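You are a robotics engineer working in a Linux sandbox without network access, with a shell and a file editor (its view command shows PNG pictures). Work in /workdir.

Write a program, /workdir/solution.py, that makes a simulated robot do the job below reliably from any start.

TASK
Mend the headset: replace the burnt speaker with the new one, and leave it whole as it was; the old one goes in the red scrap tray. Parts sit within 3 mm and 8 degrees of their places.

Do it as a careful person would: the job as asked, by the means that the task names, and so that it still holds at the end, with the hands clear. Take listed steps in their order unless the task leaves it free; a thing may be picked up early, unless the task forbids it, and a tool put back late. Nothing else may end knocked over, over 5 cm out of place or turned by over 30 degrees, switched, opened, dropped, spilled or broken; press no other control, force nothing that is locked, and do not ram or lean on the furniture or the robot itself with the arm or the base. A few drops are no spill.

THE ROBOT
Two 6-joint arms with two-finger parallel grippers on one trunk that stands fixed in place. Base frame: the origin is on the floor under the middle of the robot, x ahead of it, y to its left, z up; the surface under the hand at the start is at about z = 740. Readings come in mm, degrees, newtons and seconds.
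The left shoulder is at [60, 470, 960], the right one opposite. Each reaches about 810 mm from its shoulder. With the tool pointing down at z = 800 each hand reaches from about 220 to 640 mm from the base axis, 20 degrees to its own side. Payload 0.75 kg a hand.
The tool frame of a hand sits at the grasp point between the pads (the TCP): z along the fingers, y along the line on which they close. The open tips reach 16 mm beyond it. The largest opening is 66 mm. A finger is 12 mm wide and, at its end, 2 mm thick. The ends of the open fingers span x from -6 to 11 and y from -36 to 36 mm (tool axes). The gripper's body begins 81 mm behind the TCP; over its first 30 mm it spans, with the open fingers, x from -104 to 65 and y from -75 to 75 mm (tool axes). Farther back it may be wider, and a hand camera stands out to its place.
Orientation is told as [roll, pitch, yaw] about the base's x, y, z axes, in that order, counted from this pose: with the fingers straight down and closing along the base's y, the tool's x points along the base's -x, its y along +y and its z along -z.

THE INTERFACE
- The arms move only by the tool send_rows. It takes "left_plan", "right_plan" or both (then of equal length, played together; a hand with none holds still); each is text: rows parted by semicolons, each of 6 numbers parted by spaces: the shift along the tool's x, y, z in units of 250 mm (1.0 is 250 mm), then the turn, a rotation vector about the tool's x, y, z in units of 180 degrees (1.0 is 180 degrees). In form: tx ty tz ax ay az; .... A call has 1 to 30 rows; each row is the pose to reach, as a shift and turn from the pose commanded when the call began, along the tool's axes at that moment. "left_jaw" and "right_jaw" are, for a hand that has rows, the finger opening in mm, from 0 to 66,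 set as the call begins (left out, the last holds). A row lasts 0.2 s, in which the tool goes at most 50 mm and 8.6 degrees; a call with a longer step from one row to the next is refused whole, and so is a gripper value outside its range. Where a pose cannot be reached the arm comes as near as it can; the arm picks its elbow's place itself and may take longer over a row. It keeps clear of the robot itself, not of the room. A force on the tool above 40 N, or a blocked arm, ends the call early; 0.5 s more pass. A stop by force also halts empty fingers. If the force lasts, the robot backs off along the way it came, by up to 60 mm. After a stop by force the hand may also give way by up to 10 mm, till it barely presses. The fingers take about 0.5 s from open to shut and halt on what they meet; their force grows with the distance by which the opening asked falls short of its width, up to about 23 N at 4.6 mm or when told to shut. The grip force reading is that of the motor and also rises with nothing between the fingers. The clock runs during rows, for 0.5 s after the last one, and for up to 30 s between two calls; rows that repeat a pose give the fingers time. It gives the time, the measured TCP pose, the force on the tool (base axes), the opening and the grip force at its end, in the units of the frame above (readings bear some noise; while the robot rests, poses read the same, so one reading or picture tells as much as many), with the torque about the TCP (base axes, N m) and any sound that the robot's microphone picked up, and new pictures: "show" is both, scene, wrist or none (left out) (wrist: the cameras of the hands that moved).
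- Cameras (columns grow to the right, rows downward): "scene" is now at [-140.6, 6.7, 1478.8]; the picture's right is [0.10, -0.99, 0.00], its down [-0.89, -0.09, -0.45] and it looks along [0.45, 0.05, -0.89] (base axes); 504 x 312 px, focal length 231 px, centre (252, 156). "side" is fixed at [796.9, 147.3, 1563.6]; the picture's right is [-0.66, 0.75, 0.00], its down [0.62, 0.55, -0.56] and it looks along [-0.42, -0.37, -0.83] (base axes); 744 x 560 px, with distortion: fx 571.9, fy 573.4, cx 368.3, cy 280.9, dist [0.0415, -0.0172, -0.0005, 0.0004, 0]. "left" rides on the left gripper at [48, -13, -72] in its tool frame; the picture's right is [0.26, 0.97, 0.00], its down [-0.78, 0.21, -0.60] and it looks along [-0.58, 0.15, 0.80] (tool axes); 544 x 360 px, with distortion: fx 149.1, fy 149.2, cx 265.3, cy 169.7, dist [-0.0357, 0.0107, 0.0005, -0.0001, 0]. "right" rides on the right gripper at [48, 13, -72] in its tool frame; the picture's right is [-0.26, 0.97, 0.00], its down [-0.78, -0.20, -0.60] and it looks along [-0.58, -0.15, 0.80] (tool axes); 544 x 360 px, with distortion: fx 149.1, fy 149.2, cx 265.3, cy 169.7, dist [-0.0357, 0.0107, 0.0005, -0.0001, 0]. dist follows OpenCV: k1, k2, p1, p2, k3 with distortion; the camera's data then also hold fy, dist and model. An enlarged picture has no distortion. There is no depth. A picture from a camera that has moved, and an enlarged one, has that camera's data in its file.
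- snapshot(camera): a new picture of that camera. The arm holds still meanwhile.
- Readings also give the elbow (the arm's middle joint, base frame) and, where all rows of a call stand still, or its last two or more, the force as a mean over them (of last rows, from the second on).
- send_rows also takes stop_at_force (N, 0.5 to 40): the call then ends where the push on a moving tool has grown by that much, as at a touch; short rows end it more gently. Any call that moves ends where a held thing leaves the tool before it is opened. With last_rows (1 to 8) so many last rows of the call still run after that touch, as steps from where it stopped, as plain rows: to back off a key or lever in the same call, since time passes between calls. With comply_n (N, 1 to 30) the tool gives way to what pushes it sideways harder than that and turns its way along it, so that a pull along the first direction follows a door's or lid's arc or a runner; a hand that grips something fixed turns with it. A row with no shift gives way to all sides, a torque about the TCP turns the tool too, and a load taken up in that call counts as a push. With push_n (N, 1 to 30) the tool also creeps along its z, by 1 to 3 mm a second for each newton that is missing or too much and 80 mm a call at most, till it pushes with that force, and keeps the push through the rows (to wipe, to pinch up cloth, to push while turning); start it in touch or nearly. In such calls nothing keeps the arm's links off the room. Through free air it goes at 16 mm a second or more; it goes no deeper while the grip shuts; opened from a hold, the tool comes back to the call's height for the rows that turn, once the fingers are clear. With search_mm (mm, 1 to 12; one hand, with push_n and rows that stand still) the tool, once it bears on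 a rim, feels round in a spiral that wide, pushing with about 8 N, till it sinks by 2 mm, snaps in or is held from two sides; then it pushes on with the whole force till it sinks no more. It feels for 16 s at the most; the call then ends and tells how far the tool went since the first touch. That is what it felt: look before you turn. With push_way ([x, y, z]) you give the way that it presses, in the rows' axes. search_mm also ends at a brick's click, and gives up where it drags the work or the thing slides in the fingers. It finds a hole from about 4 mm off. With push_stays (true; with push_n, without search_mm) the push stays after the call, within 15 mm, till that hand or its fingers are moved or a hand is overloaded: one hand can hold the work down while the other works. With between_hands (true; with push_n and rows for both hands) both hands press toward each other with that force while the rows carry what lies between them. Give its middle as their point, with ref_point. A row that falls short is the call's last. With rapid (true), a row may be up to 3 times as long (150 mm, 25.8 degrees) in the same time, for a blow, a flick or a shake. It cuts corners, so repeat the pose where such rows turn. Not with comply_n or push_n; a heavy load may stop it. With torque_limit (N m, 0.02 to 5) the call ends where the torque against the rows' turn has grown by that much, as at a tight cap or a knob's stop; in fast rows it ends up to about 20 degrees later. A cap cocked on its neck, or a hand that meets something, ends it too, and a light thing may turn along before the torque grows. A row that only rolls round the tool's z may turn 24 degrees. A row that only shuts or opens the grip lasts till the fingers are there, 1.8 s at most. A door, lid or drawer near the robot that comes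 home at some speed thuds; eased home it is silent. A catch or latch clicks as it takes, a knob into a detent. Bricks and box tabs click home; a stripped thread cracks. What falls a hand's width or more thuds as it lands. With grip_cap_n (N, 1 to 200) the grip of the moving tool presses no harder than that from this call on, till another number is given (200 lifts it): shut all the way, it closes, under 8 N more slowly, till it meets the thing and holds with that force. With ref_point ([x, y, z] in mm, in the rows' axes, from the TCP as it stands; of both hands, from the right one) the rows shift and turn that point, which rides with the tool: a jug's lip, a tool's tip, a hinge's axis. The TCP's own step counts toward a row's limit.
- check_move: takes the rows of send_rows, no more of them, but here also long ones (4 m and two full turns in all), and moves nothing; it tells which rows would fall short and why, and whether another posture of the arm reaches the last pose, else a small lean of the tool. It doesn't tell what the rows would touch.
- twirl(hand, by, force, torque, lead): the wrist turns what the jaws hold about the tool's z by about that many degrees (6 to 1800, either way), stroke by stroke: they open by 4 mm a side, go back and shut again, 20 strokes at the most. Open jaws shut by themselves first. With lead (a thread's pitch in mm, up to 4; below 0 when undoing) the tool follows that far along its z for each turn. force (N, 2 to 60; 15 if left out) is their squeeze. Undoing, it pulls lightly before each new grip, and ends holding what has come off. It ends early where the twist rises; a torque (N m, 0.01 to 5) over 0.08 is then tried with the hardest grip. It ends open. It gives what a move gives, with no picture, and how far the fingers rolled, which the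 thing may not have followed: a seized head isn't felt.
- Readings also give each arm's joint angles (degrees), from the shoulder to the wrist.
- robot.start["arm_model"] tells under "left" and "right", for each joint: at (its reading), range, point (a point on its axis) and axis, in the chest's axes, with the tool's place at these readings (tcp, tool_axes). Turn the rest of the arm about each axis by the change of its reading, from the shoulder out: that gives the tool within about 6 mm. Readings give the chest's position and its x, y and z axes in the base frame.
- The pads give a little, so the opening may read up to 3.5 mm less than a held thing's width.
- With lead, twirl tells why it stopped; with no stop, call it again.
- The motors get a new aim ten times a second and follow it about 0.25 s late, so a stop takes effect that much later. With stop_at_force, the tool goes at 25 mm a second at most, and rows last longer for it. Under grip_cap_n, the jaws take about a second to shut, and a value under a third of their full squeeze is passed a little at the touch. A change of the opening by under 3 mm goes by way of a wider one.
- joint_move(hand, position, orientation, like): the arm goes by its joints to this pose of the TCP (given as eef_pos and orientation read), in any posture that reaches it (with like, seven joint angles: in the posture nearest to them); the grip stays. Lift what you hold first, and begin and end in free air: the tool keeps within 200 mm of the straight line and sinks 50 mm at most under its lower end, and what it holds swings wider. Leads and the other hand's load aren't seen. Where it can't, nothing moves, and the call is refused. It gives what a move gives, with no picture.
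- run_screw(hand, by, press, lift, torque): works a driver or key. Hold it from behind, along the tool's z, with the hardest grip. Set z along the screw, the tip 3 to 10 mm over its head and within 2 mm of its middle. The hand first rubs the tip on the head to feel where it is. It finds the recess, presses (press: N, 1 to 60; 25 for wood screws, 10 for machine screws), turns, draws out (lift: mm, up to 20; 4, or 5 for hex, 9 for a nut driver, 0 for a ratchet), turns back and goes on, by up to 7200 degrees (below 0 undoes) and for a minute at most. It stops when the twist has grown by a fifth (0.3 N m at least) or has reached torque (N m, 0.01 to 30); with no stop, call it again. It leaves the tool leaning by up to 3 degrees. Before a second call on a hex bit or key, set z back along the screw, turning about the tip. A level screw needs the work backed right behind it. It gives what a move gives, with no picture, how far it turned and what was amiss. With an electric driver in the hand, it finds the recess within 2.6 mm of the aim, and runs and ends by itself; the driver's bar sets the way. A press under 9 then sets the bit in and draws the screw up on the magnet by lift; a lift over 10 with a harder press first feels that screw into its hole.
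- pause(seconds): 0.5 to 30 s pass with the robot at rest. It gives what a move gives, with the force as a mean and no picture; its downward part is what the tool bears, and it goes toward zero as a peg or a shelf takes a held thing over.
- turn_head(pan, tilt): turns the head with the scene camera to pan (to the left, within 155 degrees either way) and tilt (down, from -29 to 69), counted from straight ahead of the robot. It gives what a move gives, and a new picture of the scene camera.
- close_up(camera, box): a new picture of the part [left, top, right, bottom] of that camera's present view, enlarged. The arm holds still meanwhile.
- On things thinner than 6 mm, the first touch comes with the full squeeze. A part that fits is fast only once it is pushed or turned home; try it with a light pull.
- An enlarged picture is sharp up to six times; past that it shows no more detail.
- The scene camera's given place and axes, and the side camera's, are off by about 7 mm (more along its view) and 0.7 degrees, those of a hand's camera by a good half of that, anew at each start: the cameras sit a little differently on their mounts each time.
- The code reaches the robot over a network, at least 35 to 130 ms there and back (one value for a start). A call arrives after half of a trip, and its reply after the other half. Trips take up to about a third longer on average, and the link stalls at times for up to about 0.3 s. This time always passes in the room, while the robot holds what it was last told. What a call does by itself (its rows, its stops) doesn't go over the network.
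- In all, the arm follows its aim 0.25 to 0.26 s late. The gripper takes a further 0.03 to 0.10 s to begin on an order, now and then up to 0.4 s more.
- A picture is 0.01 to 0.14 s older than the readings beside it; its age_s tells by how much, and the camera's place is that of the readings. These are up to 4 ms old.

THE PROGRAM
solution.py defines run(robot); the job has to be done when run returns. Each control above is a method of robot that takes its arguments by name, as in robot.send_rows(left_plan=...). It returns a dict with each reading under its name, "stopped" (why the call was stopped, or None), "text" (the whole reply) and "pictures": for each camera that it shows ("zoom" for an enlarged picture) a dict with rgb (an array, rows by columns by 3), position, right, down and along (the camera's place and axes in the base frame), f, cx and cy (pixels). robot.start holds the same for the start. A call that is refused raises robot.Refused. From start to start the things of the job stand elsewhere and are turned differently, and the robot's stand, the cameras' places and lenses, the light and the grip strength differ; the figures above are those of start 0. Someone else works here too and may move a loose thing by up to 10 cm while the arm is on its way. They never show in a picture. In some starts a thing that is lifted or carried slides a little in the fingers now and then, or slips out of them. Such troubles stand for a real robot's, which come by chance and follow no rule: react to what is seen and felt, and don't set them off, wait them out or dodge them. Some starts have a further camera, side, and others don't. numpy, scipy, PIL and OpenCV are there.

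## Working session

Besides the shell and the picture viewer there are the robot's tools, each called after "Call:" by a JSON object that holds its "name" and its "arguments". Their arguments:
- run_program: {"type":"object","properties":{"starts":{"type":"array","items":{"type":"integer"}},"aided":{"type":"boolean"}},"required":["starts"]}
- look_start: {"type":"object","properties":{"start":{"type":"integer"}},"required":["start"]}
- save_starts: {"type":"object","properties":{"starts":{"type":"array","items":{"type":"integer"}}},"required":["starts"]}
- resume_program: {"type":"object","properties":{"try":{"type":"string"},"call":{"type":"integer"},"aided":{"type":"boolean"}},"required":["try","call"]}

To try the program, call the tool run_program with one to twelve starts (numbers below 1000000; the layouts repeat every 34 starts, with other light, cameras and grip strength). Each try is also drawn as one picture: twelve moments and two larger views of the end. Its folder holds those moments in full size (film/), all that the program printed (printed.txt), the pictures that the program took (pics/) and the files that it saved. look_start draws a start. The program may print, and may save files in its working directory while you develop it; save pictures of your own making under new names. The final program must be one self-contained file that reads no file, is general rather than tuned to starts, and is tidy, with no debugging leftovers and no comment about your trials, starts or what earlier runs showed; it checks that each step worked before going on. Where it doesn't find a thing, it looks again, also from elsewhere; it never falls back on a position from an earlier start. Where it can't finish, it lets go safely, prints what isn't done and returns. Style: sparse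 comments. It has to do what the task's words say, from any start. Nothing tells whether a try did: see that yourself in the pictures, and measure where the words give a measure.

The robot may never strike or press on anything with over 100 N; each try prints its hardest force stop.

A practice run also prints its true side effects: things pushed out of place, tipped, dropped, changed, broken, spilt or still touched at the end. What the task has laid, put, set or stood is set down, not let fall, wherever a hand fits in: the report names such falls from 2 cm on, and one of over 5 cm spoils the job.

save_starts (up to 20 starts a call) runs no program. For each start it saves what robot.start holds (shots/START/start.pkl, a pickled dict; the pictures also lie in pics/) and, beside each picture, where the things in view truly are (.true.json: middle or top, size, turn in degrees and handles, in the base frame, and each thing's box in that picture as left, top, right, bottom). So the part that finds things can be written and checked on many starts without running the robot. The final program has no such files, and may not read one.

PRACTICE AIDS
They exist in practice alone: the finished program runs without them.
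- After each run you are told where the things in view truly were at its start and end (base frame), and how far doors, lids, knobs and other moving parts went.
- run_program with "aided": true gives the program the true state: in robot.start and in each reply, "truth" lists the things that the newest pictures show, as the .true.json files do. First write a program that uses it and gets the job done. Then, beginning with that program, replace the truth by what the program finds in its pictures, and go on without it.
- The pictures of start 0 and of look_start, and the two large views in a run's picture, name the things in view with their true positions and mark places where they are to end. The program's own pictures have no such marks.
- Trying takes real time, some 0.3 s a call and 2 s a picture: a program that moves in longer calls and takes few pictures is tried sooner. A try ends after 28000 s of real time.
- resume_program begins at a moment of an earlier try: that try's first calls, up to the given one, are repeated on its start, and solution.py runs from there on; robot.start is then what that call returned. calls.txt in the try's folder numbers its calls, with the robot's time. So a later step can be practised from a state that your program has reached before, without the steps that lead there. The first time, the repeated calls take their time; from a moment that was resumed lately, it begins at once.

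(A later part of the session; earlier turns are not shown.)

```bash
cd /workdir && cat src/f_job.py
```

```text
# ---------------------------------------------------------------- the job

# How far (mm and degrees) a known thing may seem off after a long move, and after a short one.
WIDE, NARROW = vec(3, 3, 3, 2, 2, 2.5), vec(.8, .8, .8, .5, .5, .6)
SIDEWAYS = vec(1, 1, .15, .15, .15, .5)
STAND_OFF = 20.


class Lost(Exception):
    """The part is not in the fingers, or not where it was thought to be."""


class Job:
    def __init__(self, robot):
        self.robot = robot
        self.hands = [Hand(robot, side) for side in ('left', 'right')]
        self.cup, self.rack = Pose(UP * CUP_Z, np.eye(3)), Pose(RACK, np.eye(3))
        self.pad = Part('ear pad', PAD, 44, 26, 13 * UP, 13, 16, 32, 2, snaps=True, tone=-1)
        self.screen = Part('dust screen', SCREEN, 27.5, 7, 10 * UP, 6, 55, 66, -1.8, snaps=True)
        self.pins = [Part('pin', PIN, 4.5, 19, corner + 2.5 * UP, 9.7, 9, 18, 3.7, snaps=True, spins=True)
                     for corner in CORNERS]
        self.plate = Part('plate', PLATE, 39, 12, 6 * UP, 10.5, 51, 62, 0)
        self.gasket = Part('gasket', GASKET, 23, 7, 7 * UP, 4.5, 46, 57, -1.5)
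        self.old = Part('burnt speaker', SPEAKER, 20, 14, UP, 6, 40, 51, 1.2, spins=True, tone=-1)
        self.new = Part('new speaker', SPEAKER, 20, 14, UP, 6, 40, 51, 1.2, spins=True, tone=1)
        self.new.where = 'unknown'
        self.parts = [self.pad, self.screen, *self.pins, self.plate, self.gasket, self.old, self.new]
        self.head = self.head_turn = self.tray = self.holding = self.held = None
        self.slots = {}

    # ------------------------------------------------------------ what is where

    def seat(self, part):
        return shifted(self.cup, part.seat)

    def slot(self, pin):
        return shifted(self.rack, RACK_HOLES[self.slots[pin]])

    def things(self, but=None):
        blocks = [(*self.cup.p[:2], 41.5, self.cup.p[2])]
        if self.tray is not None:
            blocks += [(*(self.tray + 50 * u)[:2], 9, self.tray[2] + 16) for u in SPOKES[::3]]
        for part in self.parts:
            if part is self.plate and part is not but:
                x, y, _, top = part.block()
                blocks += [(x, y, 25.5, top), (x, y, 39, top - 9.5)]
            elif part is not but and part.where != 'unknown':
                blocks.append(part.block())
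        return np.r_[HEADSET, blocks]

    def blocks(self, but=None):
        return np.r_[self.things(but), RACK_BLOCKS]

    def look(self, hand):
        return hand.look(self.things(self.holding), self.holding and self.holding.rim(self.held))

    def set_cup(self, pose):
        self.cup = pose
        for part in self.parts:
            if part.where == 'cup':
                part.pose = self.seat(part)

    def see_cup(self, view, doubt, front=()):
        """Measure the cup by its face, or by the plate on it."""
        front = list(front)
        for part in self.parts:
            if part.where == 'cup' and part is not self.plate:
                front.append((part.shape[:2] if part in self.pins else part.shape, part.pose))
            elif part.where == 'cup':
                pose, share = fit(PLATE, view, part.pose, doubt, front)
                pose = shifted(pose, -part.seat)
                break
        else:
            pose, share = fit(CUP, view, self.cup, doubt, front)
        if share > .5:
            self.set_cup(pose)
        return share > .5

    def see_rack(self, view, doubt, front=()):
        pins = [pin for pin in self.pins if pin.where == 'rack']
        shape = pin_heads(RACK_HOLES[[self.slots[pin] for pin in pins]]) + RACK_TOP
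        pose, share = fit(shape, view, self.rack, doubt * vec(.7, 1, .7, .4, .4, .4), front)
        if share > .5:
            self.rack = pose
            for pin in pins:
                pin.pose = self.slot(pin)
        return share > .5

    def hole_filled(self, view, pin):
        middle = self.slot(pin).p
        hole, around = (np.median(sample(view.rgb[..., 0], view.project(middle + SPOKES * r))) for r in (1, 3.9))
        return hole > .65 * around

    def rests(self, part, P):
        """The ways in which a part may lie about there: on the cup, against it or beside it."""
        away = (P - self.cup.p) * (1, 1, 0)
        top = max([other.block()[3] for other in self.parts if other.where == 'cup'] + [self.cup.p[2]])
        if norm(away) < 45:
            for sunk in (0, 8):
                yield Pose(vec(P[0], P[1], top + part.height / 2 - sunk), np.eye(3))
        if 35 < norm(away) < 45 + part.radius:
            yield Pose(vec(P[0], P[1], (top + BOARD_Z + part.height) / 2), rot(np.cross(UP, unit(away)) * 22))
        if norm(away) > 25 + part.radius:
            yield from resting(P, part.height)

    def plausible(self, part, view, pose):
        """Whether that is no other thing: it stands free, and is as light or as dark as the part."""
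        others = np.array([HEADSET[1]] + [other.block() for other in self.parts if other is not part and (
            other.where in ('loose', 'rack') or other.where == 'cup' and other.shape is part.shape)])
        free = np.linalg.norm(others[:, :2] - pose.p[:2], axis=1) > .6 * (others[:, 2] + part.radius)
        top = sample(view.rgb, view.project(SPOKES * part.radius * .72 @ pose.R.T + shifted(pose, UP * 6).p))
        return free.all() and (part.where != 'unknown' or part.tone * (np.median(top[:, 0]) - 150) >= 0)

    def identify(self, part, view, near):
        """Fit a loose part whose tilt and turn are not well known."""
        yaw = level(near.R)[1]
        guesses = [near] + [Pose(p, R @ rot([0, 0, yaw])) for p, R in self.rests(part, near.p)]
        doubt = vec(4, 4, 3, 8, 8, .1)
        if part is self.plate:
            guesses = [Pose(p, R @ rot([0, 0, turn])) for turn in (0, -60, 60) for p, R in guesses]
            doubt[5] = 15
        best, good = (None, 0), .55 if part is self.pad else .75
        for guess in guesses:
            pose, share = fit(part.shape, view, guess, doubt)
            if share > best[1] and self.plausible(part, view, pose):
                best = pose, share
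            if best[1] > good + .08:
                break
        if best[1] > .72 * good:
            part.pose, part.where = best[0], 'loose'
        return best[1] > .72 * good

    def hunt(self, part, view, zoom, middle, half):
        """Search a view for the part, and check the likeliest places in enlarged pictures."""
        poses = [pose for cell in grid(half, (40, 40)) for pose in self.rests(part, np.r_[cell + middle[:2], 0])]
        found = [(pose, share) for pose, share in search(part.shape, view, poses)
                 if share > .35 and self.plausible(part, view, pose)]
        tried = []
        for pose, _ in sorted(found, key=lambda result: -result[1]):
            if len(tried) < 3 and all(norm(pose.p - p) > 15 for p in tried):
                tried.append(pose.p)
                pose = Pose(pose.p, pose.R @ rot([0, 0, level(part.pose.R)[1]]))
                if self.identify(part, zoom(part.rim(pose, 10)), pose):
                    return True
        return False

    def head_zoom(self, P):
        view = View(self.robot.close_up(camera='scene', box=self.head.box(P))['pictures']['zoom'], self.head.gain)
        return view.at(self.head.p, self.head_turn @ view.R)

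    def overviews(self):
        """Pictures of the whole workplace with a way to enlarge them: from the head, then from the hands."""
        self.withdraw()
        for y in (-200, 110):
            yield self.head_zoom(vec(-25, y, BOARD_Z) + SPOKES * (160, 200, 0)), self.head_zoom
        for hand, y in zip(self.hands[::-1] * 2, (-270, 190, -100, 30)):
            self.travel(hand, self.station(hand, vec(-20, y, 0)))
            yield self.look(hand), hand.zoom

    def locate(self, part, hand=None):
        part.where = 'unknown'
        if hand:
            view = self.look(hand)
            near = Pose(next(self.rests(part, part.pose.p)).p, rot([0, 0, level(part.pose.R)[1]]))
            if (self.identify(part, hand.zoom(part.rim(near, 20)), near)
                    or self.hunt(part, view, hand.zoom, near.p, (120, 120))):
                return
        for view, zoom in self.overviews():
            if self.hunt(part, view, zoom, vec(-30, -40, 0), (160, 360)):
                return
        raise Trouble('the %s is nowhere to be seen' % part.name)

    def locate_tray(self):
        for view, _ in self.overviews():
            tray, _ = find_tray(view, (0, -40), (200, 400))
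            if tray is not None:
                self.tray = tray
                return
        raise Trouble('the scrap tray is nowhere to be seen')

    def survey(self):
        self.withdraw()
        for pan, tilt in ((0, 60), (0, 50), (15, 55), (-15, 55), (0, 40)):
            view = View(self.robot.turn_head(pan=pan, tilt=tilt)['pictures']['scene'])
            found = find_board(view)
            if found:
                break
        else:
            raise Trouble('the board with the headset is nowhere to be seen')
        board, self.head = found
        self.head_turn = self.head.R @ view.R.T
        for hand in self.hands:
            hand.board = board
        self.locate_tray()
        self.locate(self.new)

    # ------------------------------------------------------------ moving about

    def station(self, hand, P, z=860):
        """A pose high over this place."""
        arm = (P - hand.shoulder()) * (1, 1, 0)
        return Pose((hand.shoulder() + unit(arm) * min(norm(arm), 1400 - z)) * (1, 1, 0) + z * UP, tool(bearing(arm)))

    def withdraw(self, but=None):
        for hand, side in zip(self.hands, (1, -1)):
            if hand.out and hand is not but:
                p, R = hand.pose()
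                if p[2] < 850:
                    hand.go(vec(p[0], p[1], 850), R, straight=True)
                hand.go(*compose(inverse(hand.board), Pose(vec(300, side * 430, 930), tool(-15 * side))))
                hand.out = False

    def enter(self, hand, P):
        """Bring a hand from its rest to the board, and let it learn where it is."""
        self.withdraw(but=hand)
        hand.out = True
        for x, y in ((0, 0), (-50, 0), (30, 60), (30, -60)):
            if not hand.known:
                hand.go(*self.station(hand, vec(x, y, 0), 920))
                if hand.calibrate():
                    self.look(hand)
        if not hand.known:
            raise Trouble('the %s hand does not see the board' % hand.side)
        hand.go(*self.station(hand, P))
        self.look(hand)

    def check_hold(self, hand):
        part = self.holding
        if part:
            part.pose = compose(hand.pose(), self.held)
            if hand.gap < .5 * part.width:
                raise Lost

    def travel(self, hand, pose):
        """Go there over whatever lies between, no higher than need be."""
        if not hand.out:
            self.enter(hand, pose.p)
        start, q = hand.pose(), hand.reach(*pose)
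        if norm((pose.p - start.p)[:2]) > 10 or norm(rotvec(pose.R @ start.R.T)) > 12:
            count = int(max(norm(pose.p - start.p) / 160, abs(q - hand.q).max() / 70)) + 1
            path = [hand.pose(hand.q + (q - hand.q) * t) for t in np.linspace(0, 1, 6 * count + 1)]
            points = hand_points(hand.gap)
            if self.holding:
                points = np.r_[points, self.holding.rim(self.held)]
            P = np.concatenate([points @ R.T + p * (1, 1, 0) for p, R in path])
            blocks = self.blocks(self.holding)
            near = np.linalg.norm(P[:, None, :2] - blocks[:, :2], axis=-1) < blocks[:, 2] + 10
            z = (np.where(near, blocks[:, 3], BOARD_Z + 19).max(1) - P[:, 2]).max() + 13
            if start.p[2] < z - 3:
                hand.go(vec(*start.p[:2], z), start.R, straight=True)
                self.check_hold(hand)
            for p, R in path[6::6]:
                hand.go(vec(*p[:2], max(z, pose.p[2], min(p[2], z + 25))), R)
                self.check_hold(hand)
        if norm(hand.pose().p - pose.p) > 3:
            hand.go(*pose)
            self.check_hold(hand)

    def stand_off(self, hand, pose):
        self.travel(hand, Pose(pose.p + STAND_OFF * hand.slant(*pose), pose.R))

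    def close_in(self, hand, target, within, judge=lambda: None):
        """Come down on the target from the stand-off, again and again till it is met; judge measures on the way."""
        def miss():
            (p, R), now = target(), hand.pose(hand.landed)
            lead = shifted(self.held, -UP * self.holding.height / 2).p if self.holding else 0 * UP
            return p + (R - now.R) @ lead - now.p, norm(rotvec(R @ now.R.T))
        slant, hand.heard = hand.slant(*target()), ''
        for attempt in range(4):
            step, turn = miss()
            if norm((step + STAND_OFF * slant) * (1, 1, .5)) > 2 or turn > 1:
                hand.go(target().p + STAND_OFF * slant, target().R)
            hand.go(target().p + 11 * slant, target().R)
            judge()
            if miss()[1] > 2.5 and attempt < 2:
                continue
            for height in (5, 0):
                hand.glide(miss()[0] + height * slant)
            judge()
            if norm(miss()[0][:2]) < within * (1 + attempt / 4):
                break
        self.check_hold(hand)

    def lower(self, hand, z, step=4):
        """Go on straight down to that height, or till something bears a few newtons; gives what is left to go."""
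        due = hand.pose(hand.landed).p[2]
        soft = np.clip(norm((hand.pose().p - hand.shoulder())[:2]) / 560, .5, 1)
        while hand.pose().p[2] - z > .8 and hand.pose().p[2] - due < 4 * soft and 'snap' not in hand.heard:
            left = hand.pose().p[2] - z
            drop = max(left / np.ceil(left / step / soft), 1.2)
            hand.glide(-drop * UP)
            due -= drop
        self.check_hold(hand)
        return hand.pose().p[2] - z

    def rise(self, hand, heights):
        p, R = hand.pose()
        for height in heights:
            hand.go(p + height * UP, R, straight=True)
            self.check_hold(hand)

    def work(self, hand, pose, way, limit):
        """Pull (way 1) or push (-1) toward the pose, ever harder, till it is reached or a catch gives."""
        force, inward = 1., unit((hand.shoulder() - pose.p) * (1, 1, 0))
        while force < limit:
            z = hand.pose().p[2]
            if ('pop' if way > 0 else 'snap') in hand.heard or (z - pose.p[2]) * way > -.5:
                break
            # Beyond 9 N of pull the shoulder gives no more and the hand would wander outward.
            aside = .5 * max(way * force - 9, 0) * inward
            miss = hand.go(vec(*pose.p[:2], z + 1.8 * way) + aside, pose.R, force=-way * force)
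            force = max(0, force - way * miss[2])
            self.check_hold(hand)
        hand.go(vec(*pose.p[:2], hand.pose().p[2]), pose.R, force=0)
        return force < limit or ('pop' if way > 0 else 'snap') in hand.heard

    # ------------------------------------------------------------ taking and putting
< truncated lines 320-386 >
...   else:
            heights = [8] if loose else [4, 9, 15]
        part.where = 'hand'
        self.rise(hand, heights)
        return hand, Pose(goal.p, level(goal.R)[0] @ rot([0, 0, level(before.R)[1] + grip.turn]))

    def release(self, hand, part):
        self.holding = None
        hand.grip(part.opening - 3)
        self.rise(hand, [5, part.height / 2 - part.hold + 14])

    def see_held(self, hand, view):
        """Measure how the part sits in the fingers."""
        part, local = self.holding, view.within(hand.pose())
        if part in self.pins:
            # A pin stays midway between the fingers, but it slides and swivels there.
            local.free = np.ones_like(local.free)
            for hull in FINGER:
                local.cover(on_finger(hull, np.sign(local.p[1]), hand.gap), 1)
            p, R = shifted(self.held, PIN_GRIP * UP)
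            x = unit(np.cross((0, 1, 0), R[:, 2]))
            grip = Pose(p * (1, 0, 1), np.c_[x, (0, 1, 0), np.cross(x, (0, 1, 0))])
            local = local.within(grip)
            held, share = fit(HELD_PIN, local, HERE, (.5, .25, 1.2, 1, 7, .1), grain=(.5, 1, .6, 90, 2, 90))
            if share < .85:
                other = fit(HELD_PIN, local, HERE, (2.5, .25, 3, 1, 14, .1), grain=(.8, 1, .8, 90, 3.5, 90))
                held, share = other if other[1] > share + .1 else (held, share)
            held = shifted(compose(grip, held), -PIN_GRIP * UP)
            held = Pose(held.p, swing(R[:, 2], held.R[:, 2]) @ R)
        else:
            turn = 1.5 if part is self.plate else .1
            held, share = fit(part.shape, local, self.held, (1.5, 1, 1.5, 2, 3, turn))
            if share < (.55 if part is self.pad else .75):
                held, share = max((held, share), fit(part.shape, local, self.held, (4, 2, 4, 4, 10, 3 * turn)),
                                  key=lambda result: result[1])
        if share > .4:
            self.held = held
        self.check_hold(hand)

    def aim(self, hand, goal):
        """The pose of the hand that puts the held part on the goal, upright as far as the arm can."""
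        part = self.holding
        R = goal.R if part is self.plate else swing(part.pose.R[:, 2], goal.R[:, 2]) @ part.pose.R
        foot = UP * part.height / 2
        for share in (1, .7, .4, 0):
            turned = rot(share * rotvec(R @ part.pose.R.T)) @ part.pose.R
            pose = compose(Pose(goal.p + (turned - R) @ foot, turned), inverse(self.held))
            if hand.solve(pose.p + (STAND_OFF + part.depth) * hand.slant(*pose), pose.R) is not None:
                break
        return pose

    def set_down(self, hand, goal):
        part = self.holding
        self.travel(hand, compose(Pose(goal.p + 20 * UP, goal.R), inverse(self.held)))
        self.look(hand)
        self.see_held(hand, hand.zoom(part.rim(margin=8)))
        p, R = self.aim(hand, goal)
        hand.heard = ''
        for height in (17, 10):
            hand.go(p + height * hand.slant(p, R), R)
        hand.glide(p + 5 * UP - hand.pose().p)
        self.lower(hand, p[2] - 7)
        part.pose, part.where = Pose(part.pose.p, goal.R), 'loose'
        self.release(hand, part)
        if not self.measure(hand, part):
            raise Lost

    def ease(self, hand, goal):
        """Turn a held pin about its axis if the arm then reaches the goal better; tells whether it did."""
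        p, R = self.aim(hand, goal)
        angles = np.arange(-6, 7) * 10.
        turns = np.array([[rot([0, 0, angle]) for angle in angles]])
        p, R = goal.p + turns @ (p - goal.p), turns @ R
        cost = (strain(hand, p, R) + crowding(self.holding, p, R, self.blocks(self.holding)))[0] + abs(angles) / 20
        if cost.min() < cost[6] - 2:
            self.stand_off(hand, Pose(p[0, cost.argmin()] + 13 * UP, R[0, cost.argmin()]))
        return cost.min() < cost[6] - 2

    def peek(self, hand, goal):
        """Measure the cup from beside it, since a wide part hides it from above."""
        p, R = compose(Pose(goal.p + 48 * UP, goal.R), inverse(self.held))
        shoulder = hand.shoulder()
        turns = [rot([0, 0, s * np.degrees(95 / norm((p - shoulder)[:2]))]) for s in (-1, 1)]
        for turn in sorted(turns, key=lambda turn: norm(shoulder + turn @ (p - shoulder) - hand.pose().p)):
            self.travel(hand, Pose(shoulder + turn @ (p - shoulder), turn @ R))
            self.look(hand)
            view = hand.zoom(self.cup.p + 50 * SPOKES)
            if self.see_cup(view, WIDE, [(self.holding.shape, self.holding.pose)]):
                break

    def feel(self, hand, view, goal):
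        """A pin that has missed its hole stands on the face beside it, which tells how far its pictures mislead."""
        tip = shifted(self.holding.pose, -9.35 * UP).p
        error = ((tip - view.p) * (goal.p[2] - .3 - tip[2]) / (tip[2] - view.p[2])) * (1, 1, 0)
        return .8 * unit(error) * min(norm(error), 4)

    def insert(self, hand, goal, where):
        """Put the held part into the cup or the rack, and let go; tells whether it snapped in."""
        part, is_pin, wide = self.holding, self.holding in self.pins, self.holding.radius > 30
        goal_of, see = (self.slot, self.see_rack) if where == 'rack' else (self.seat, self.see_cup)
        catch = part.snaps and where == 'cup'
        clear = UP * (part.depth + 3)

        def judge(doubt=NARROW):
            """See the part and its goal in one picture."""
            self.check_hold(hand)
            around = part.rim(goal_of(part), 21 if is_pin else max(48 - part.radius, 4))
            view = hand.zoom(np.r_[part.rim(margin=4), around])
            self.see_held(hand, view)
            see(view, doubt * (SIDEWAYS if wide else 1), [(part.shape, part.pose)])
            return view

        def over():
            p, R = self.aim(hand, goal_of(part))
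            return Pose(p + clear, R)

        if wide:
            self.peek(hand, goal)
            goal = self.seat(part)
        self.stand_off(hand, compose(Pose(goal.p + clear, goal.R), inverse(self.held)))
        if not wide:
            self.look(hand)
        judge(WIDE)
        if where == 'rack' and self.ease(hand, goal_of(part)):
            self.look(hand)
            judge(WIDE)
        for attempt in range(8 if is_pin else 3):
            if attempt:
                self.rise(hand, [part.depth, part.depth + STAND_OFF])
                judge(2 * NARROW)
            self.close_in(hand, over, .6 if is_pin else .9, judge)
            home = Pose(vec(*hand.pose(hand.landed).p[:2], (over().p - clear)[2]), hand.pose().R)
            short = self.lower(hand, home.p[2] - 1.5, 3) - 1.5
            if 'snap' in hand.heard or part is self.pad:
                break
            if is_pin:
                inside = short < (5.5 if catch else 3)
            else:
                judge()
                off = shifted(part.pose, -UP * part.height / 3).p - shifted(goal_of(part), -UP * part.height / 3).p
                inside = off[2] < (part.depth - 2 if catch else 2.5) and norm(off[:2]) < 2.5
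            if inside and catch:
                self.work(hand, Pose(home.p - 4 * UP, home.R), -1, 12)
                if is_pin and attempt < 2 and 'snap' not in hand.heard:
                    inside = hand.pose().p[2] - home.p[2] < 1.5
            elif is_pin and not inside:
                # Later tries also aim a little around the place that the pictures give.
                clear[:2] = (heading(140 * attempt) * .3 * attempt - self.feel(hand, judge(), goal_of(part)))[:2]
            if inside:
                break
        else:
            if is_pin:
                raise Trouble('the pin does not go into the %s' % where)
        part.where, part.pose = where, goal_of(part)
        self.release(hand, part)
        return 'snap' in hand.heard

    def press(self, hand, part):
        """Press a part home with the fingertips."""
        R = hand.pose().R
        p = shifted(self.seat(part), UP * part.height / 2).p - R @ vec(4.5 * np.sign(-R[2, 0]), 0, 0)
        over = Pose(p + 9 * UP, R)
        self.stand_off(hand, over)
        hand.grip({self.pad: 66, self.screen: 30}.get(part, 0))
        self.close_in(hand, lambda: over, .8)
        self.lower(hand, p[2])
        self.work(hand, Pose(p - 4 * UP, R), -1, 24)
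        self.rise(hand, [6, 18])
        hand.grip(part.opening)
        return 'snap' in hand.heard

    def seated(self, hand, part):
        """Whether a close picture shows the part in its place; if not, it counts as loose."""
        view = hand.zoom(part.rim(margin=26 if part in self.pins else max(48 - part.radius, 12)))
        part.where = 'loose'
        shape = PIN[:2] if part in self.pins else PAD_ON_CUP if part is self.pad else part.shape
        part.pose, share = fit(shape, view, part.pose, (1.5, 1.5, 2.5, 4, 4, 3 if part is self.plate else .1))
        if part is not self.pad:
            self.see_cup(view, 2 * NARROW * (SIDEWAYS if part is self.plate else 1), [(shape, part.pose)])
        p, R = compose(inverse(self.seat(part)), part.pose)
        if (share > .4 and norm(p[:2]) < 2.2 and p[2] < 2.5 and angle_between(R[:, 2], UP) < 3 + 4 * part.snaps
                and (part is not self.plate or abs(wrap(level(R)[1], 90)) < 1.8)):
            part.where = 'cup'
            self.set_cup(shifted(part.pose, -part.seat) if part is self.plate else self.cup)
        return part.where == 'cup'

    # ------------------------------------------------------------ the steps

    def carry(self, part, goal_of, finish):
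        """Take a part and finish with it, finding it again wherever it gets lost."""
        for _ in range(7):
            try:
                if finish(*self.pick(part, goal_of())):
                    return
            except Lost:
                self.holding = None
                hand = next(hand for hand in self.hands if hand.out)
                if hand.gap < part.opening - 4:
                    hand.grip(part.opening)
                p, R = hand.pose()
                hand.go(vec(p[0], p[1], max(p[2], 835)), R, straight=True)
                hand.grip(66)
                if part.where in ('cup', 'rack'):
                    part.pose = self.seat(part) if part.where == 'cup' else self.slot(part)
                    self.look(hand)
                else:
                    self.locate(part, hand)
        raise Trouble('the %s does not stay in the fingers or in its place' % part.name)

    def parking(self, part):
        """A free place on the board that one hand reaches well from where the part is."""
        spots = grid((BOARD_SIZE / 2 - part.radius - 8) // 10 * 10, (10, 10)) + BOARD_MIDDLE[:2]
        blocks = np.r_[self.blocks(part), [(0, 0, 50, 0), (*LABEL[:2], 25, 0), (*RACK[:2] - (0, 40), 40, 0),
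                                           (*RACK[:2] + (0, 40), 40, 0), (*self.tray[:2], 62, 0)]]
        room = (np.linalg.norm(spots[:, None] - blocks[:, :2], axis=-1) - blocks[:, 2]).min(1) - part.radius
        far = [[(np.linalg.norm(P - hand.shoulder()[:2], axis=-1) - 530).clip(0) / 30 for P in (part.pose.p[:2], spots)]
               for hand in self.hands]
        cost = np.min([a ** 2 + b ** 2 for a, b in far], 0) + np.linalg.norm(spots, axis=1) / 60
        best = spots[(cost + ((24 - room).clip(0) / 3) ** 2).argmin()]
        return Pose(vec(*best, BOARD_Z + part.height / 2), rot([0, 0, level(part.pose.R)[1]]))

    def lay_aside(self, part):
        def finish(hand, goal):
            self.set_down(hand, goal)
            return True
        self.carry(part, lambda: self.parking(part), finish)

    def rack_pins(self):
        costs = np.zeros((4, 4))
        for k, pin in enumerate(self.pins):
            blocks = self.blocks(pin)
            here = efforts(self.hands, pin, pin.pose, blocks)
            for hole in range(4):
                self.slots[pin] = hole
                there = efforts(self.hands, pin, self.slot(pin), blocks)
                costs[k, hole] = (here.min(-1) + there.min(-1)).min()
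        order = min(itertools.permutations(range(4)), key=lambda holes: (costs[range(4), holes] ** 2).sum())
        self.slots = dict(zip(self.pins, order))
        for pin in self.pins:
            def finish(hand, goal):
                self.insert(hand, goal, 'rack')
                if not self.measure(hand, pin):
                    pin.where = 'loose'
                    raise Lost
                return True
            self.carry(pin, lambda: self.slot(pin), finish)

    def scrap(self, part):
        def goal_of():
            return Pose(self.tray + UP * part.height / 2, np.eye(3))

        def finish(hand, goal):
            for _ in range(3):
                self.travel(hand, compose(Pose(goal_of().p + 35 * UP, goal.R), inverse(self.held)))
                tray, _ = find_tray(self.look(hand), self.tray[:2], (130, 130))
                if tray is None:
                    raise Trouble('the scrap tray is gone')
                moved_by, self.tray = norm(tray - self.tray), tray
                if moved_by < 12:
                    break
            self.set_down(hand, Pose(goal_of().p, goal.R))
            return norm((part.pose.p - self.tray)[:2]) < 28
        self.carry(part, goal_of, finish)

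    def put_back(self, part):
        def finish(hand, goal):
            snapped = self.insert(hand, goal, 'cup') or part.snaps and self.press(hand, part)
            if snapped:
                return True
            return self.seated(hand, part)
        self.carry(part, lambda: self.seat(part), finish)

    def steps(self):
        yield 'find the headset, the tray and the new speaker', self.survey
        for part in (self.pad, self.screen):
            yield 'take off the ' + part.name, lambda part=part: self.lay_aside(part)
        yield 'pull the pins', self.rack_pins
        for part in (self.plate, self.gasket):
            yield 'take off the ' + part.name, lambda part=part: self.lay_aside(part)
        yield 'put the burnt speaker in the tray', lambda: self.scrap(self.old)
        for part in (self.new, self.gasket, self.plate, *self.pins[::-1], self.screen, self.pad):
            yield 'fit the ' + part.name, lambda part=part: self.put_back(part)

    def let_go(self):
        hand = next((hand for hand in self.hands if hand.out), None)
        try:
            if self.holding:
                self.rise(hand, [10])
                self.set_down(hand, self.parking(self.holding))
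        except (Lost, Trouble):
            hand.grip(60)
        try:
            self.withdraw()
        except Trouble as trouble:
            print('The hand is not clear: %s.' % trouble)


def run(robot):
    job = Job(robot)
    steps = list(job.steps())
    try:
        while steps:
            steps[0][1]()
            steps.pop(0)
    except Trouble as trouble:
        print('Stopped: %s. Not done: %s.' % (trouble, '; '.join(name for name, _ in steps)))
    job.let_go()
```

```bash
cd /workdir && sed -n 316,390p src/f_job.py; cat devrun.py; cat dev.py; cat stub.py; cat ev.py; cat ls.sh
```

```text
        hand.go(vec(*pose.p[:2], hand.pose().p[2]), pose.R, force=0)
        return force < limit or ('pop' if way > 0 else 'snap') in hand.heard

    # ------------------------------------------------------------ taking and putting

    def plan(self, part, goal):
        blocks = self.blocks(part)
        return choose(self.hands, part, goal, *(efforts(self.hands, part, pose, blocks) for pose in (part.pose, goal)))

    def measure(self, hand, part, doubt=WIDE):
        """Fit the part where it should be, in a close picture."""
        if part.where == 'rack':
            view = hand.zoom(part.rim(margin=26))
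            return self.see_rack(view, doubt) and self.hole_filled(view, part)
        if part.where != 'cup':
            return self.identify(part, hand.zoom(part.rim(margin=12)), part.pose)
        view = hand.zoom(part.rim(margin=26 if part in self.pins else max(48 - part.radius, 12)))
        if part is self.pad:
            pose, share = fit(PAD_ON_CUP, view, part.pose, doubt * (1, 1, 1, 1, 1, .1))
            if share > .45:
                self.set_cup(Pose(shifted(pose, -part.seat).p, self.cup.R))
            return share > .45
        seen = self.see_cup(view, doubt)
        if part is self.plate:
            return seen
        if part in self.pins:
            pose, share = fit(PIN[1:2], view, part.pose, (.6, .6, .4, 1, 1, .1))
        else:
            pose, share = fit(part.shape, view, part.pose, (2, 2, 2, 1.5, 1.5, .1))
        if share > .4:
            part.pose = Pose(pose.p, part.pose.R)
        return share > .4 and (seen or part not in self.pins)

    def pick(self, part, goal):
        """Take the part with a grip that suits its goal, and draw it clear; gives the hand and the goal, turned."""
        def over():
            p, R = compose(part.pose, inverse(grip.held))
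            return Pose(vec(p[0], p[1], part.block()[3] + 3.5), R)
        for _ in range(5):
            grip, before = self.plan(part, goal), part.pose
            hand = grip.hand
            if hand is None or grip.cost > 150:
                raise Trouble('no hand gets at the %s' % part.name)
            self.stand_off(hand, over())
            if abs(hand.gap - part.opening) > 2:
                hand.grip(part.opening)
            self.look(hand)
            if not self.measure(hand, part):
                raise Lost
            if norm(part.pose.p - before.p) < 9 and norm(rotvec(part.pose.R @ before.R.T)) < 7:
                break
        if part in self.pins:
            self.close_in(hand, over, .8, lambda: self.measure(hand, part, NARROW))
        else:
            self.close_in(hand, over, 1.2)
        # The pad is held best with the inner finger down on the screen.
        deeper = 3 * (part is self.pad and norm((part.pose.p - self.cup.p)[:2]) < 10)
        if self.lower(hand, compose(part.pose, inverse(grip.held)).p[2] - deeper) > 2.5 + deeper:
            raise Lost
        hand.grip(0, 25 if part.snaps else 15, 7)
        if not part.width - 4 < hand.gap < part.width + 3:
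            raise Lost
        self.holding, loose = part, part.where == 'loose'
        self.held = compose(inverse(hand.pose()), part.pose)
        if part.snaps and norm(part.pose.p - self.seat(part).p) < 7:
            p, R = hand.pose()
            if not self.work(hand, Pose(p + 20 * UP, R), 1, 20):
                hand.go(p + UP, R, straight=True)
                raise Lost
            heights = [5]
        else:
            heights = [8] if loose else [4, 9, 15]
        part.where = 'hand'
        self.rise(hand, heights)
        return hand, Pose(goal.p, level(goal.R)[0] @ rot([0, 0, level(before.R)[1] + grip.turn]))
"""Instrumented run of src/* (logs to dev.txt, views to views.pkl)."""
from dev import *
import cv2,time,traceback,functools
STATE=dict(job=None,C=None,depth=0,n=0,t=0)
def truth(reply):
    if 'truth' in reply and STATE['C'] is not None:
        STATE['T']=[(t['name'],np.array(t['centre'])-STATE['C'],t.get('tilt'),t.get('yaw')) for t in reply['truth'] if 'centre' in t]
KEY={'ear pad':'ear pad','dust screen':'screen','pin':'pin','plate':'plate','gasket':'gasket','burnt speaker':'burnt','new speaker':'new speaker'}
def tstr(part):
    c=[t for t in STATE.get('T',()) if KEY[part.name] in t[0]]
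    if not c: return ''
    t=min(c,key=lambda t:S.norm(t[1]-part.pose.p)); return ' TRUE %s t%s y%s'%(F(t[1],0),t[2],t[3])
def L(*a): log('%6.1f'%STATE['t']+' '*STATE['depth'],*a)
class Robot:
    def __init__(s,r): s.r=r; s.Refused=r.Refused; s.start=r.start
    def __getattr__(s,n):
        f=getattr(s.r,n)
        def g(**k):
            STATE['n']+=1
            try: r=f(**k)
            except s.Refused as e: L('REFUSED',n,e); raise
            STATE['t']=r.get('time',STATE['t'])
            if n in('snapshot','close_up','turn_head'): truth(r)
            extra=' | '.join(l for l in r['text'].split('\n') if l.startswith('heard'))
            if r.get('stopped') or extra: L('!!',r.get('stopped') or '',extra)
            return r
        return g
def store(tag,view,h=None):
    v=S.copy.copy(view); v.rgb=cv2.imencode('.jpg',np.round(v.rgb/v.gain).clip(0,255).astype(np.uint8),[1,95,cv2.IMWRITE_JPEG_SAMPLING_FACTOR,cv2.IMWRITE_JPEG_SAMPLING_FACTOR_444])[1]
    v.free=np.packbits(v.free>.5,axis=1); v.packed=True; v.blurred={}
    d=dict(tag=tag,view=v,truth=STATE.get('T'),fits=[],time=STATE['t'])
    if h is not None: d.update(pose=h.pose(),q=h.q.copy(),gap=h.gap,side=h.side,error=h.error.copy(),mount=h.mount)
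    flush(); STATE['pending']=d; STATE['k']=STATE.get('k',-1)+1; STATE['view']=view
def flush():
    d=STATE.pop('pending',None)
    if d:
        with open('views.pkl','ab') as f: pickle.dump(d,f)
def wrapm(cls,name,after=None,before=None):
    f=getattr(cls,name)
    @functools.wraps(f)
    def g(self,*a,**k):
        if before: before(self,*a,**k); STATE['depth']+=1
        try: r=f(self,*a,**k)
        except Exception as e:
            if before: L('raised',type(e).__name__,e)
            raise
        finally:
            if before: STATE['depth']-=1
        if after: after(self,r,*a,**k)
        return r
    setattr(cls,name,g)
def shape_name(sh):
    for n in('PAD','PAD_ON_CUP','SCREEN','GASKET','SPEAKER','PIN','HELD_PIN','PLATE','CUP','RACK_TOP'):
        full=getattr(S,n)
        for i,pc in enumerate(full):
            if pc is sh[0]: return n+('' if len(sh)==len(full) else '[%d:%d]'%(i,i+len(sh)))
    return 'RACK_TOP'
def instrument():
    H,J=S.Hand,S.Job
    wrapm(H,'go',lambda h,r,p,R,force=None,straight=False:L(h.side[0],'go',F(p),'miss',F(r),'' if force is None else 'f%.1f'%force,'F%s'%F(h.reply[h.side+'_contact_force'],0) if force else ''))
    dr=H.drive; go=H.go
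    def drive(h,c):
        q0,c0,t0=h.q.copy(),h.command.copy(),STATE['t']; dr(h,c)
        with open('moves.pkl','ab') as f: pickle.dump(dict(side=h.side,q0=q0,c0=c0,c=c,q=h.q.copy(),t0=t0,t=STATE['t'],go=STATE.get('go'),sag=h.sag,J=h.chain(h.q)[2],F=h.reply[h.side+'_contact_force'],gap=h.gap),f)
    def go2(h,p,R,force=None,straight=False):
        STATE['go']=(h.solve(p,R),force,straight); return go(h,p,R,force,straight)
    H.drive=drive; H.go=go2
    gl=H.glide
    def glide(h,step):
        p=h.pose(h.landed).p; STATE['go']=(h.q,'glide',0); gl(h,step); L(h.side[0],'glide',F(step),'miss',F(h.pose().p-p-step),'at',F(h.pose().p))
    H.glide=glide
    wrapm(J,'hole_filled',lambda j,r,*a:L('hole filled',r))
    wrapm(H,'grip',lambda h,r,gap,*a:L('grip',gap,'->',h.gap))
    wrapm(H,'calibrate',lambda h,r:L('calib',r,F(h.mount[0])))
    def lk(h,v): store('look',v,h); L('look #%d'%STATE['k'],'%.2f'%h.agree,'jump',F(h.pose().p-STATE['p0']))
    f=H.look
    def look(h,*a): STATE['p0']=h.pose().p; v=f(h,*a); lk(h,v); return v
    H.look=look
    wrapm(H,'zoom',lambda h,v,P:(store('zoom',v,h),L('zoom #%d'%STATE['k'],'call',STATE['n'])))
    wrapm(J,'head_zoom',lambda j,v,P:(store('head',v),L('headzoom #%d'%STATE['k'])))
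    fit=S.fit; search=S.search
    def fit2(shape,view,pose,doubt,front=(),**k):
        r=fit(shape,view,pose,doubt,front,**k)
        if not STATE.get('quiet'):
            v=STATE['view']; T=S.compose(S.Pose(v.p,v.R),S.inverse(S.Pose(view.p,view.R))); P=S.compose(T,r[0])
            L('  fit',shape_name(shape),PS(P),'d',F(r[0].p-pose.p),'q%.2f'%r[1])
            if 'pending' in STATE: STATE['pending']['fits'].append((shape_name(shape),P,r[1],S.compose(T,pose)))
        return r
    def search2(*a):
        STATE['quiet']=1; r=search(*a); STATE['quiet']=0; L('  search',' '.join('%s%.2f'%(F(p.p,0),q) for p,q in sorted(r,key=lambda r:-r[1])[:4])); return r
    S.fit=fit2; S.search=search2
    ft=S.find_tray
    def ft2(*a):
        r=ft(*a); L('  tray',r[0] is not None and F(r[0]),'%.2f'%r[1],[F(t[1],0) for t in STATE.get('T',()) if 'tray' in t[0]]); return r
    S.find_tray=ft2
    def planned(j,g,part,goal):
        if g.hand:
            p,R=S.compose(part.pose,S.inverse(g.held)); L('plan',g.hand.side,'cost %.1f yaw %.0f lean %.0f turn %.0f'%(g.cost,S.bearing(-R[:,0]),np.degrees(np.arcsin(-R[2,0])),g.turn),'off',F(p-part.pose.p),'goal',F(goal.p))
    wrapm(J,'plan',planned)
    wrapm(J,'ease',lambda j,r,*a:r and L('EASED'))
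    wrapm(J,'feel',lambda j,r,*a:L('FEEL',F(r)))
    for n in('pick','locate','press'): wrapm(J,n,before=lambda j,*a,n=n:L(n.upper(),[x.name for x in a if isinstance(x,S.Part)]))
    wrapm(J,'let_go',before=lambda j:L('LET GO'))
    wrapm(J,'carry',before=lambda j,p,*a:L('=== CARRY',p.name,'call',STATE['n']))
    for n in('set_down','insert','close_in','peek'): wrapm(J,n,before=lambda j,*a,n=n:L(n.upper()))
    wrapm(J,'work',lambda j,r,*a:L('work ->',r),lambda j,h,pose,way,lim:L('work',way,lim))
    wrapm(J,'lower',lambda j,r,*a:L('lowered, short %.1f'%r))
    wrapm(J,'measure',lambda j,r,h,p,*a:L('measure',r,PS(p.pose)+tstr(p)))
    wrapm(J,'see_held',lambda j,r,h,v:L('held',F(j.held.p),PS(j.holding.pose)+tstr(j.holding)))
    wrapm(J,'seated',lambda j,r,h,p:L('SEATED',r,PS(p.pose)+tstr(p),'cup',PS(j.cup)))
def main(robot,body=None):
    for t in robot.start.get('truth',()):
        if t['name']=='black ear pad' and STATE['C'] is None: STATE['C']=np.array(t['centre'])*[1,1,0]
    instrument(); t0=time.time()
    try: (body or S.run)(Robot(robot))
    except Exception: log(traceback.format_exc()); print(traceback.format_exc()[-600:])
    flush(); log('END real %.0f s, calls %d'%(time.time()-t0,STATE['n']))
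"""dev helpers: exec the src parts into one namespace, log pictures, checkpoint."""
import glob,pickle,sys,types,os
import numpy as np
np.set_printoptions(precision=2,suppress=True,linewidth=220)
S=types.ModuleType('S'); sys.modules['S']=S
for f in sorted(glob.glob('/workdir/src/*.py')): exec(compile(open(f).read(),f,'exec'),S.__dict__)
def log(*a):
    with open('dev.txt','a') as f: print(*a,file=f)
def F(v,n=1): return '['+' '.join('%.*f'%(n,a) for a in v)+']'
def st(h,tag=''):
    p,R=h.pose(); r=h.reply
    extra=' | '.join(l for l in r['text'].split('\n') if not l.startswith(('left','right','time','chest','head')))
    log(f"{r['time']:.1f}",h.side[0],tag,F(p),'off',F(h.q-h.command),'F',F(r[h.side+'_contact_force'],0),'gap',h.gap,r['stopped'] or '',extra)
def keep(tag,view,h=None,**kw):
    v=S.copy.copy(view); v.rgb=np.round(v.rgb/v.gain).astype(np.uint8); v.free=np.packbits(v.free>.5,axis=1); v.packed=True; v.blurred={}
    d=dict(tag=tag,view=v,**kw)
    if h is not None: d.update(pose=h.pose(),q=h.q.copy(),gap=h.gap,side=h.side,error=h.error.copy(),mount=h.mount,time=h.reply['time'])
    with open('views.pkl','ab') as f: pickle.dump(d,f)
    return view
def views(run,want=None):
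    out=[]
    if not run.startswith('runs'): run=glob.glob('/workdir/runs/%s*'%run)[0]
    with open(run+'/views.pkl','rb') as f:
        k=-1
        while True:
            try: d=pickle.load(f)
            except EOFError: return out
            k+=1; d['k']=k
            if want and not want(d): continue
            v=d['view']
            if v.rgb.ndim<3: v.rgb=S.cv2.imdecode(v.rgb,1)
            if getattr(v,'packed',False): v.free=np.unpackbits(v.free,axis=1)[:,:v.rgb.shape[1]]
            if not hasattr(v,'gain'): v.gain=np.array([.85,.8,.8])
            v.rgb=v.rgb.astype(np.float32)*np.float32(v.gain); v.free=v.free.astype(np.float32); v.blurred={}; out.append(d)
class P(pickle.Pickler):
    def persistent_id(s,o): return 'robot' if o is s.robot else None
def save(name,obj,robot,t=None):
    with open(name+'.ckpt','wb') as f: p=P(f); p.robot=robot; p.dump(obj)
    log('CHECKPOINT',name,t)
def restore(path,robot):
    u=pickle.Unpickler(open('/workdir/runs/'+path+'.ckpt','rb')); u.persistent_load=lambda i:robot
    return u.load()
def draw(im,uv,col=(255,0,255),r=14):
    import cv2
    for u,v in np.reshape(uv,(-1,2)):
        if abs(u)<1e4 and abs(v)<1e4: cv2.circle(im,(int(u*16),int(v*16)),r,col,-1,cv2.LINE_AA,4)
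def sheet(ims,cols=3,w=544,out='/workdir/pics/m1.png',tags=None):
    import cv2
    from PIL import Image
    h=int(w*360/544); ims=[cv2.resize(np.clip(i,0,255).astype(np.uint8),(w,h),interpolation=cv2.INTER_AREA) for i in ims]
    for k,i in enumerate(ims): cv2.putText(i,str(tags[k] if tags else k),(3,12),0,.45,(255,255,0),1,cv2.LINE_AA)
    while len(ims)%cols: ims.append(ims[0]*0)
    Image.fromarray(np.vstack([np.hstack(ims[i:i+cols]) for i in range(0,len(ims),cols)])).save(out)
def overlay(view,shape,pose,hidden=(),im=None,col=(0,255,0)):
    if im is None: im=np.ascontiguousarray((255*(view.rgb.clip(0,255)/255)**.8).astype(np.uint8))
    e=S.trace(shape,view,pose,hidden)[0]
    if len(e): draw(im,view.project(e[:,0]@pose.R.T+pose.p),col,12)
    return im
def PS(pose):
    r=S.rotvec(S.swing(S.UP,pose.R[:,2])); return F(pose.p)+' t'+F(r[:2])+' y%.1f'%S.bearing((S.swing(pose.R[:,2],S.UP)@pose.R)[:,0])
import sys; sys.path.insert(0,'/workdir')
import devrun
def run(robot): devrun.main(robot)
"""ev.py RUN [starts]: compact events"""
import sys,glob,re
for d in sorted(glob.glob('/workdir/runs/%s_*'%sys.argv[1]),key=lambda d:int(d.split('start')[1])):
    if sys.argv[2:] and d.split('start')[1] not in sys.argv[2:]: continue
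    out=[];cur=None;pops=0
    for n,l in enumerate(open(d+'/dev.txt'),1):
        if 'CARRY' in l: cur=[re.sub('ear |dust |speaker','',l.split('CARRY')[1].split('call')[0]).strip()+'@%d'%n]; out.append(cur); k=0; continue
        if cur is None: continue
        e=None
        if 'heard' in l:
            e=','.join(re.findall(r'heard: (\w+)',l))
            if e in('pop','snap'): e=None; cur[0]+='*'
        if 'left the tool' in l or 'held thing' in l: e='SLIP'
        elif 'passed its limit' in l: e='FORCE'
        elif '!!' in l and 'heard' not in l: e='stop'
        elif 'raised' in l and not cur[-1].startswith(l.split()[2][:4]): e=l.split()[2][:4]
        elif 'SEATED False' in l: e='unseated'
        elif 'PRESS' in l: e='press'
        elif 'LOCATE' in l: e='locate'
        elif 'REFUSED' in l: e='refused'
        elif 'FEEL' in l: e='blk'
        elif 'EASED' in l: e='eased'
        elif 'work -> False' in l: e='nogive'
        if e: cur.append('%s:%d'%(e,n))
    print('##',d.split('_')[-1],' '.join(c[0] + ('('+' '.join(c[1:9])+(' ..' if len(c)>9 else '')+')' if len(c)>1 else '') for c in out if len(c)>1 or (c[0].startswith(('pin','pad','screen')) and '*' not in c[0])))
#!/bin/bash
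# ls.sh RUN from to [grep -v pattern]
sed -n "$2,$3p" runs/$1*/dev.txt | grep -v -E "${4:-ZZZ}" | sed -E 's/ +/ /g; s/ call [0-9]+//; s/ d \[[^]]*\]//' | cut -c1-125
```

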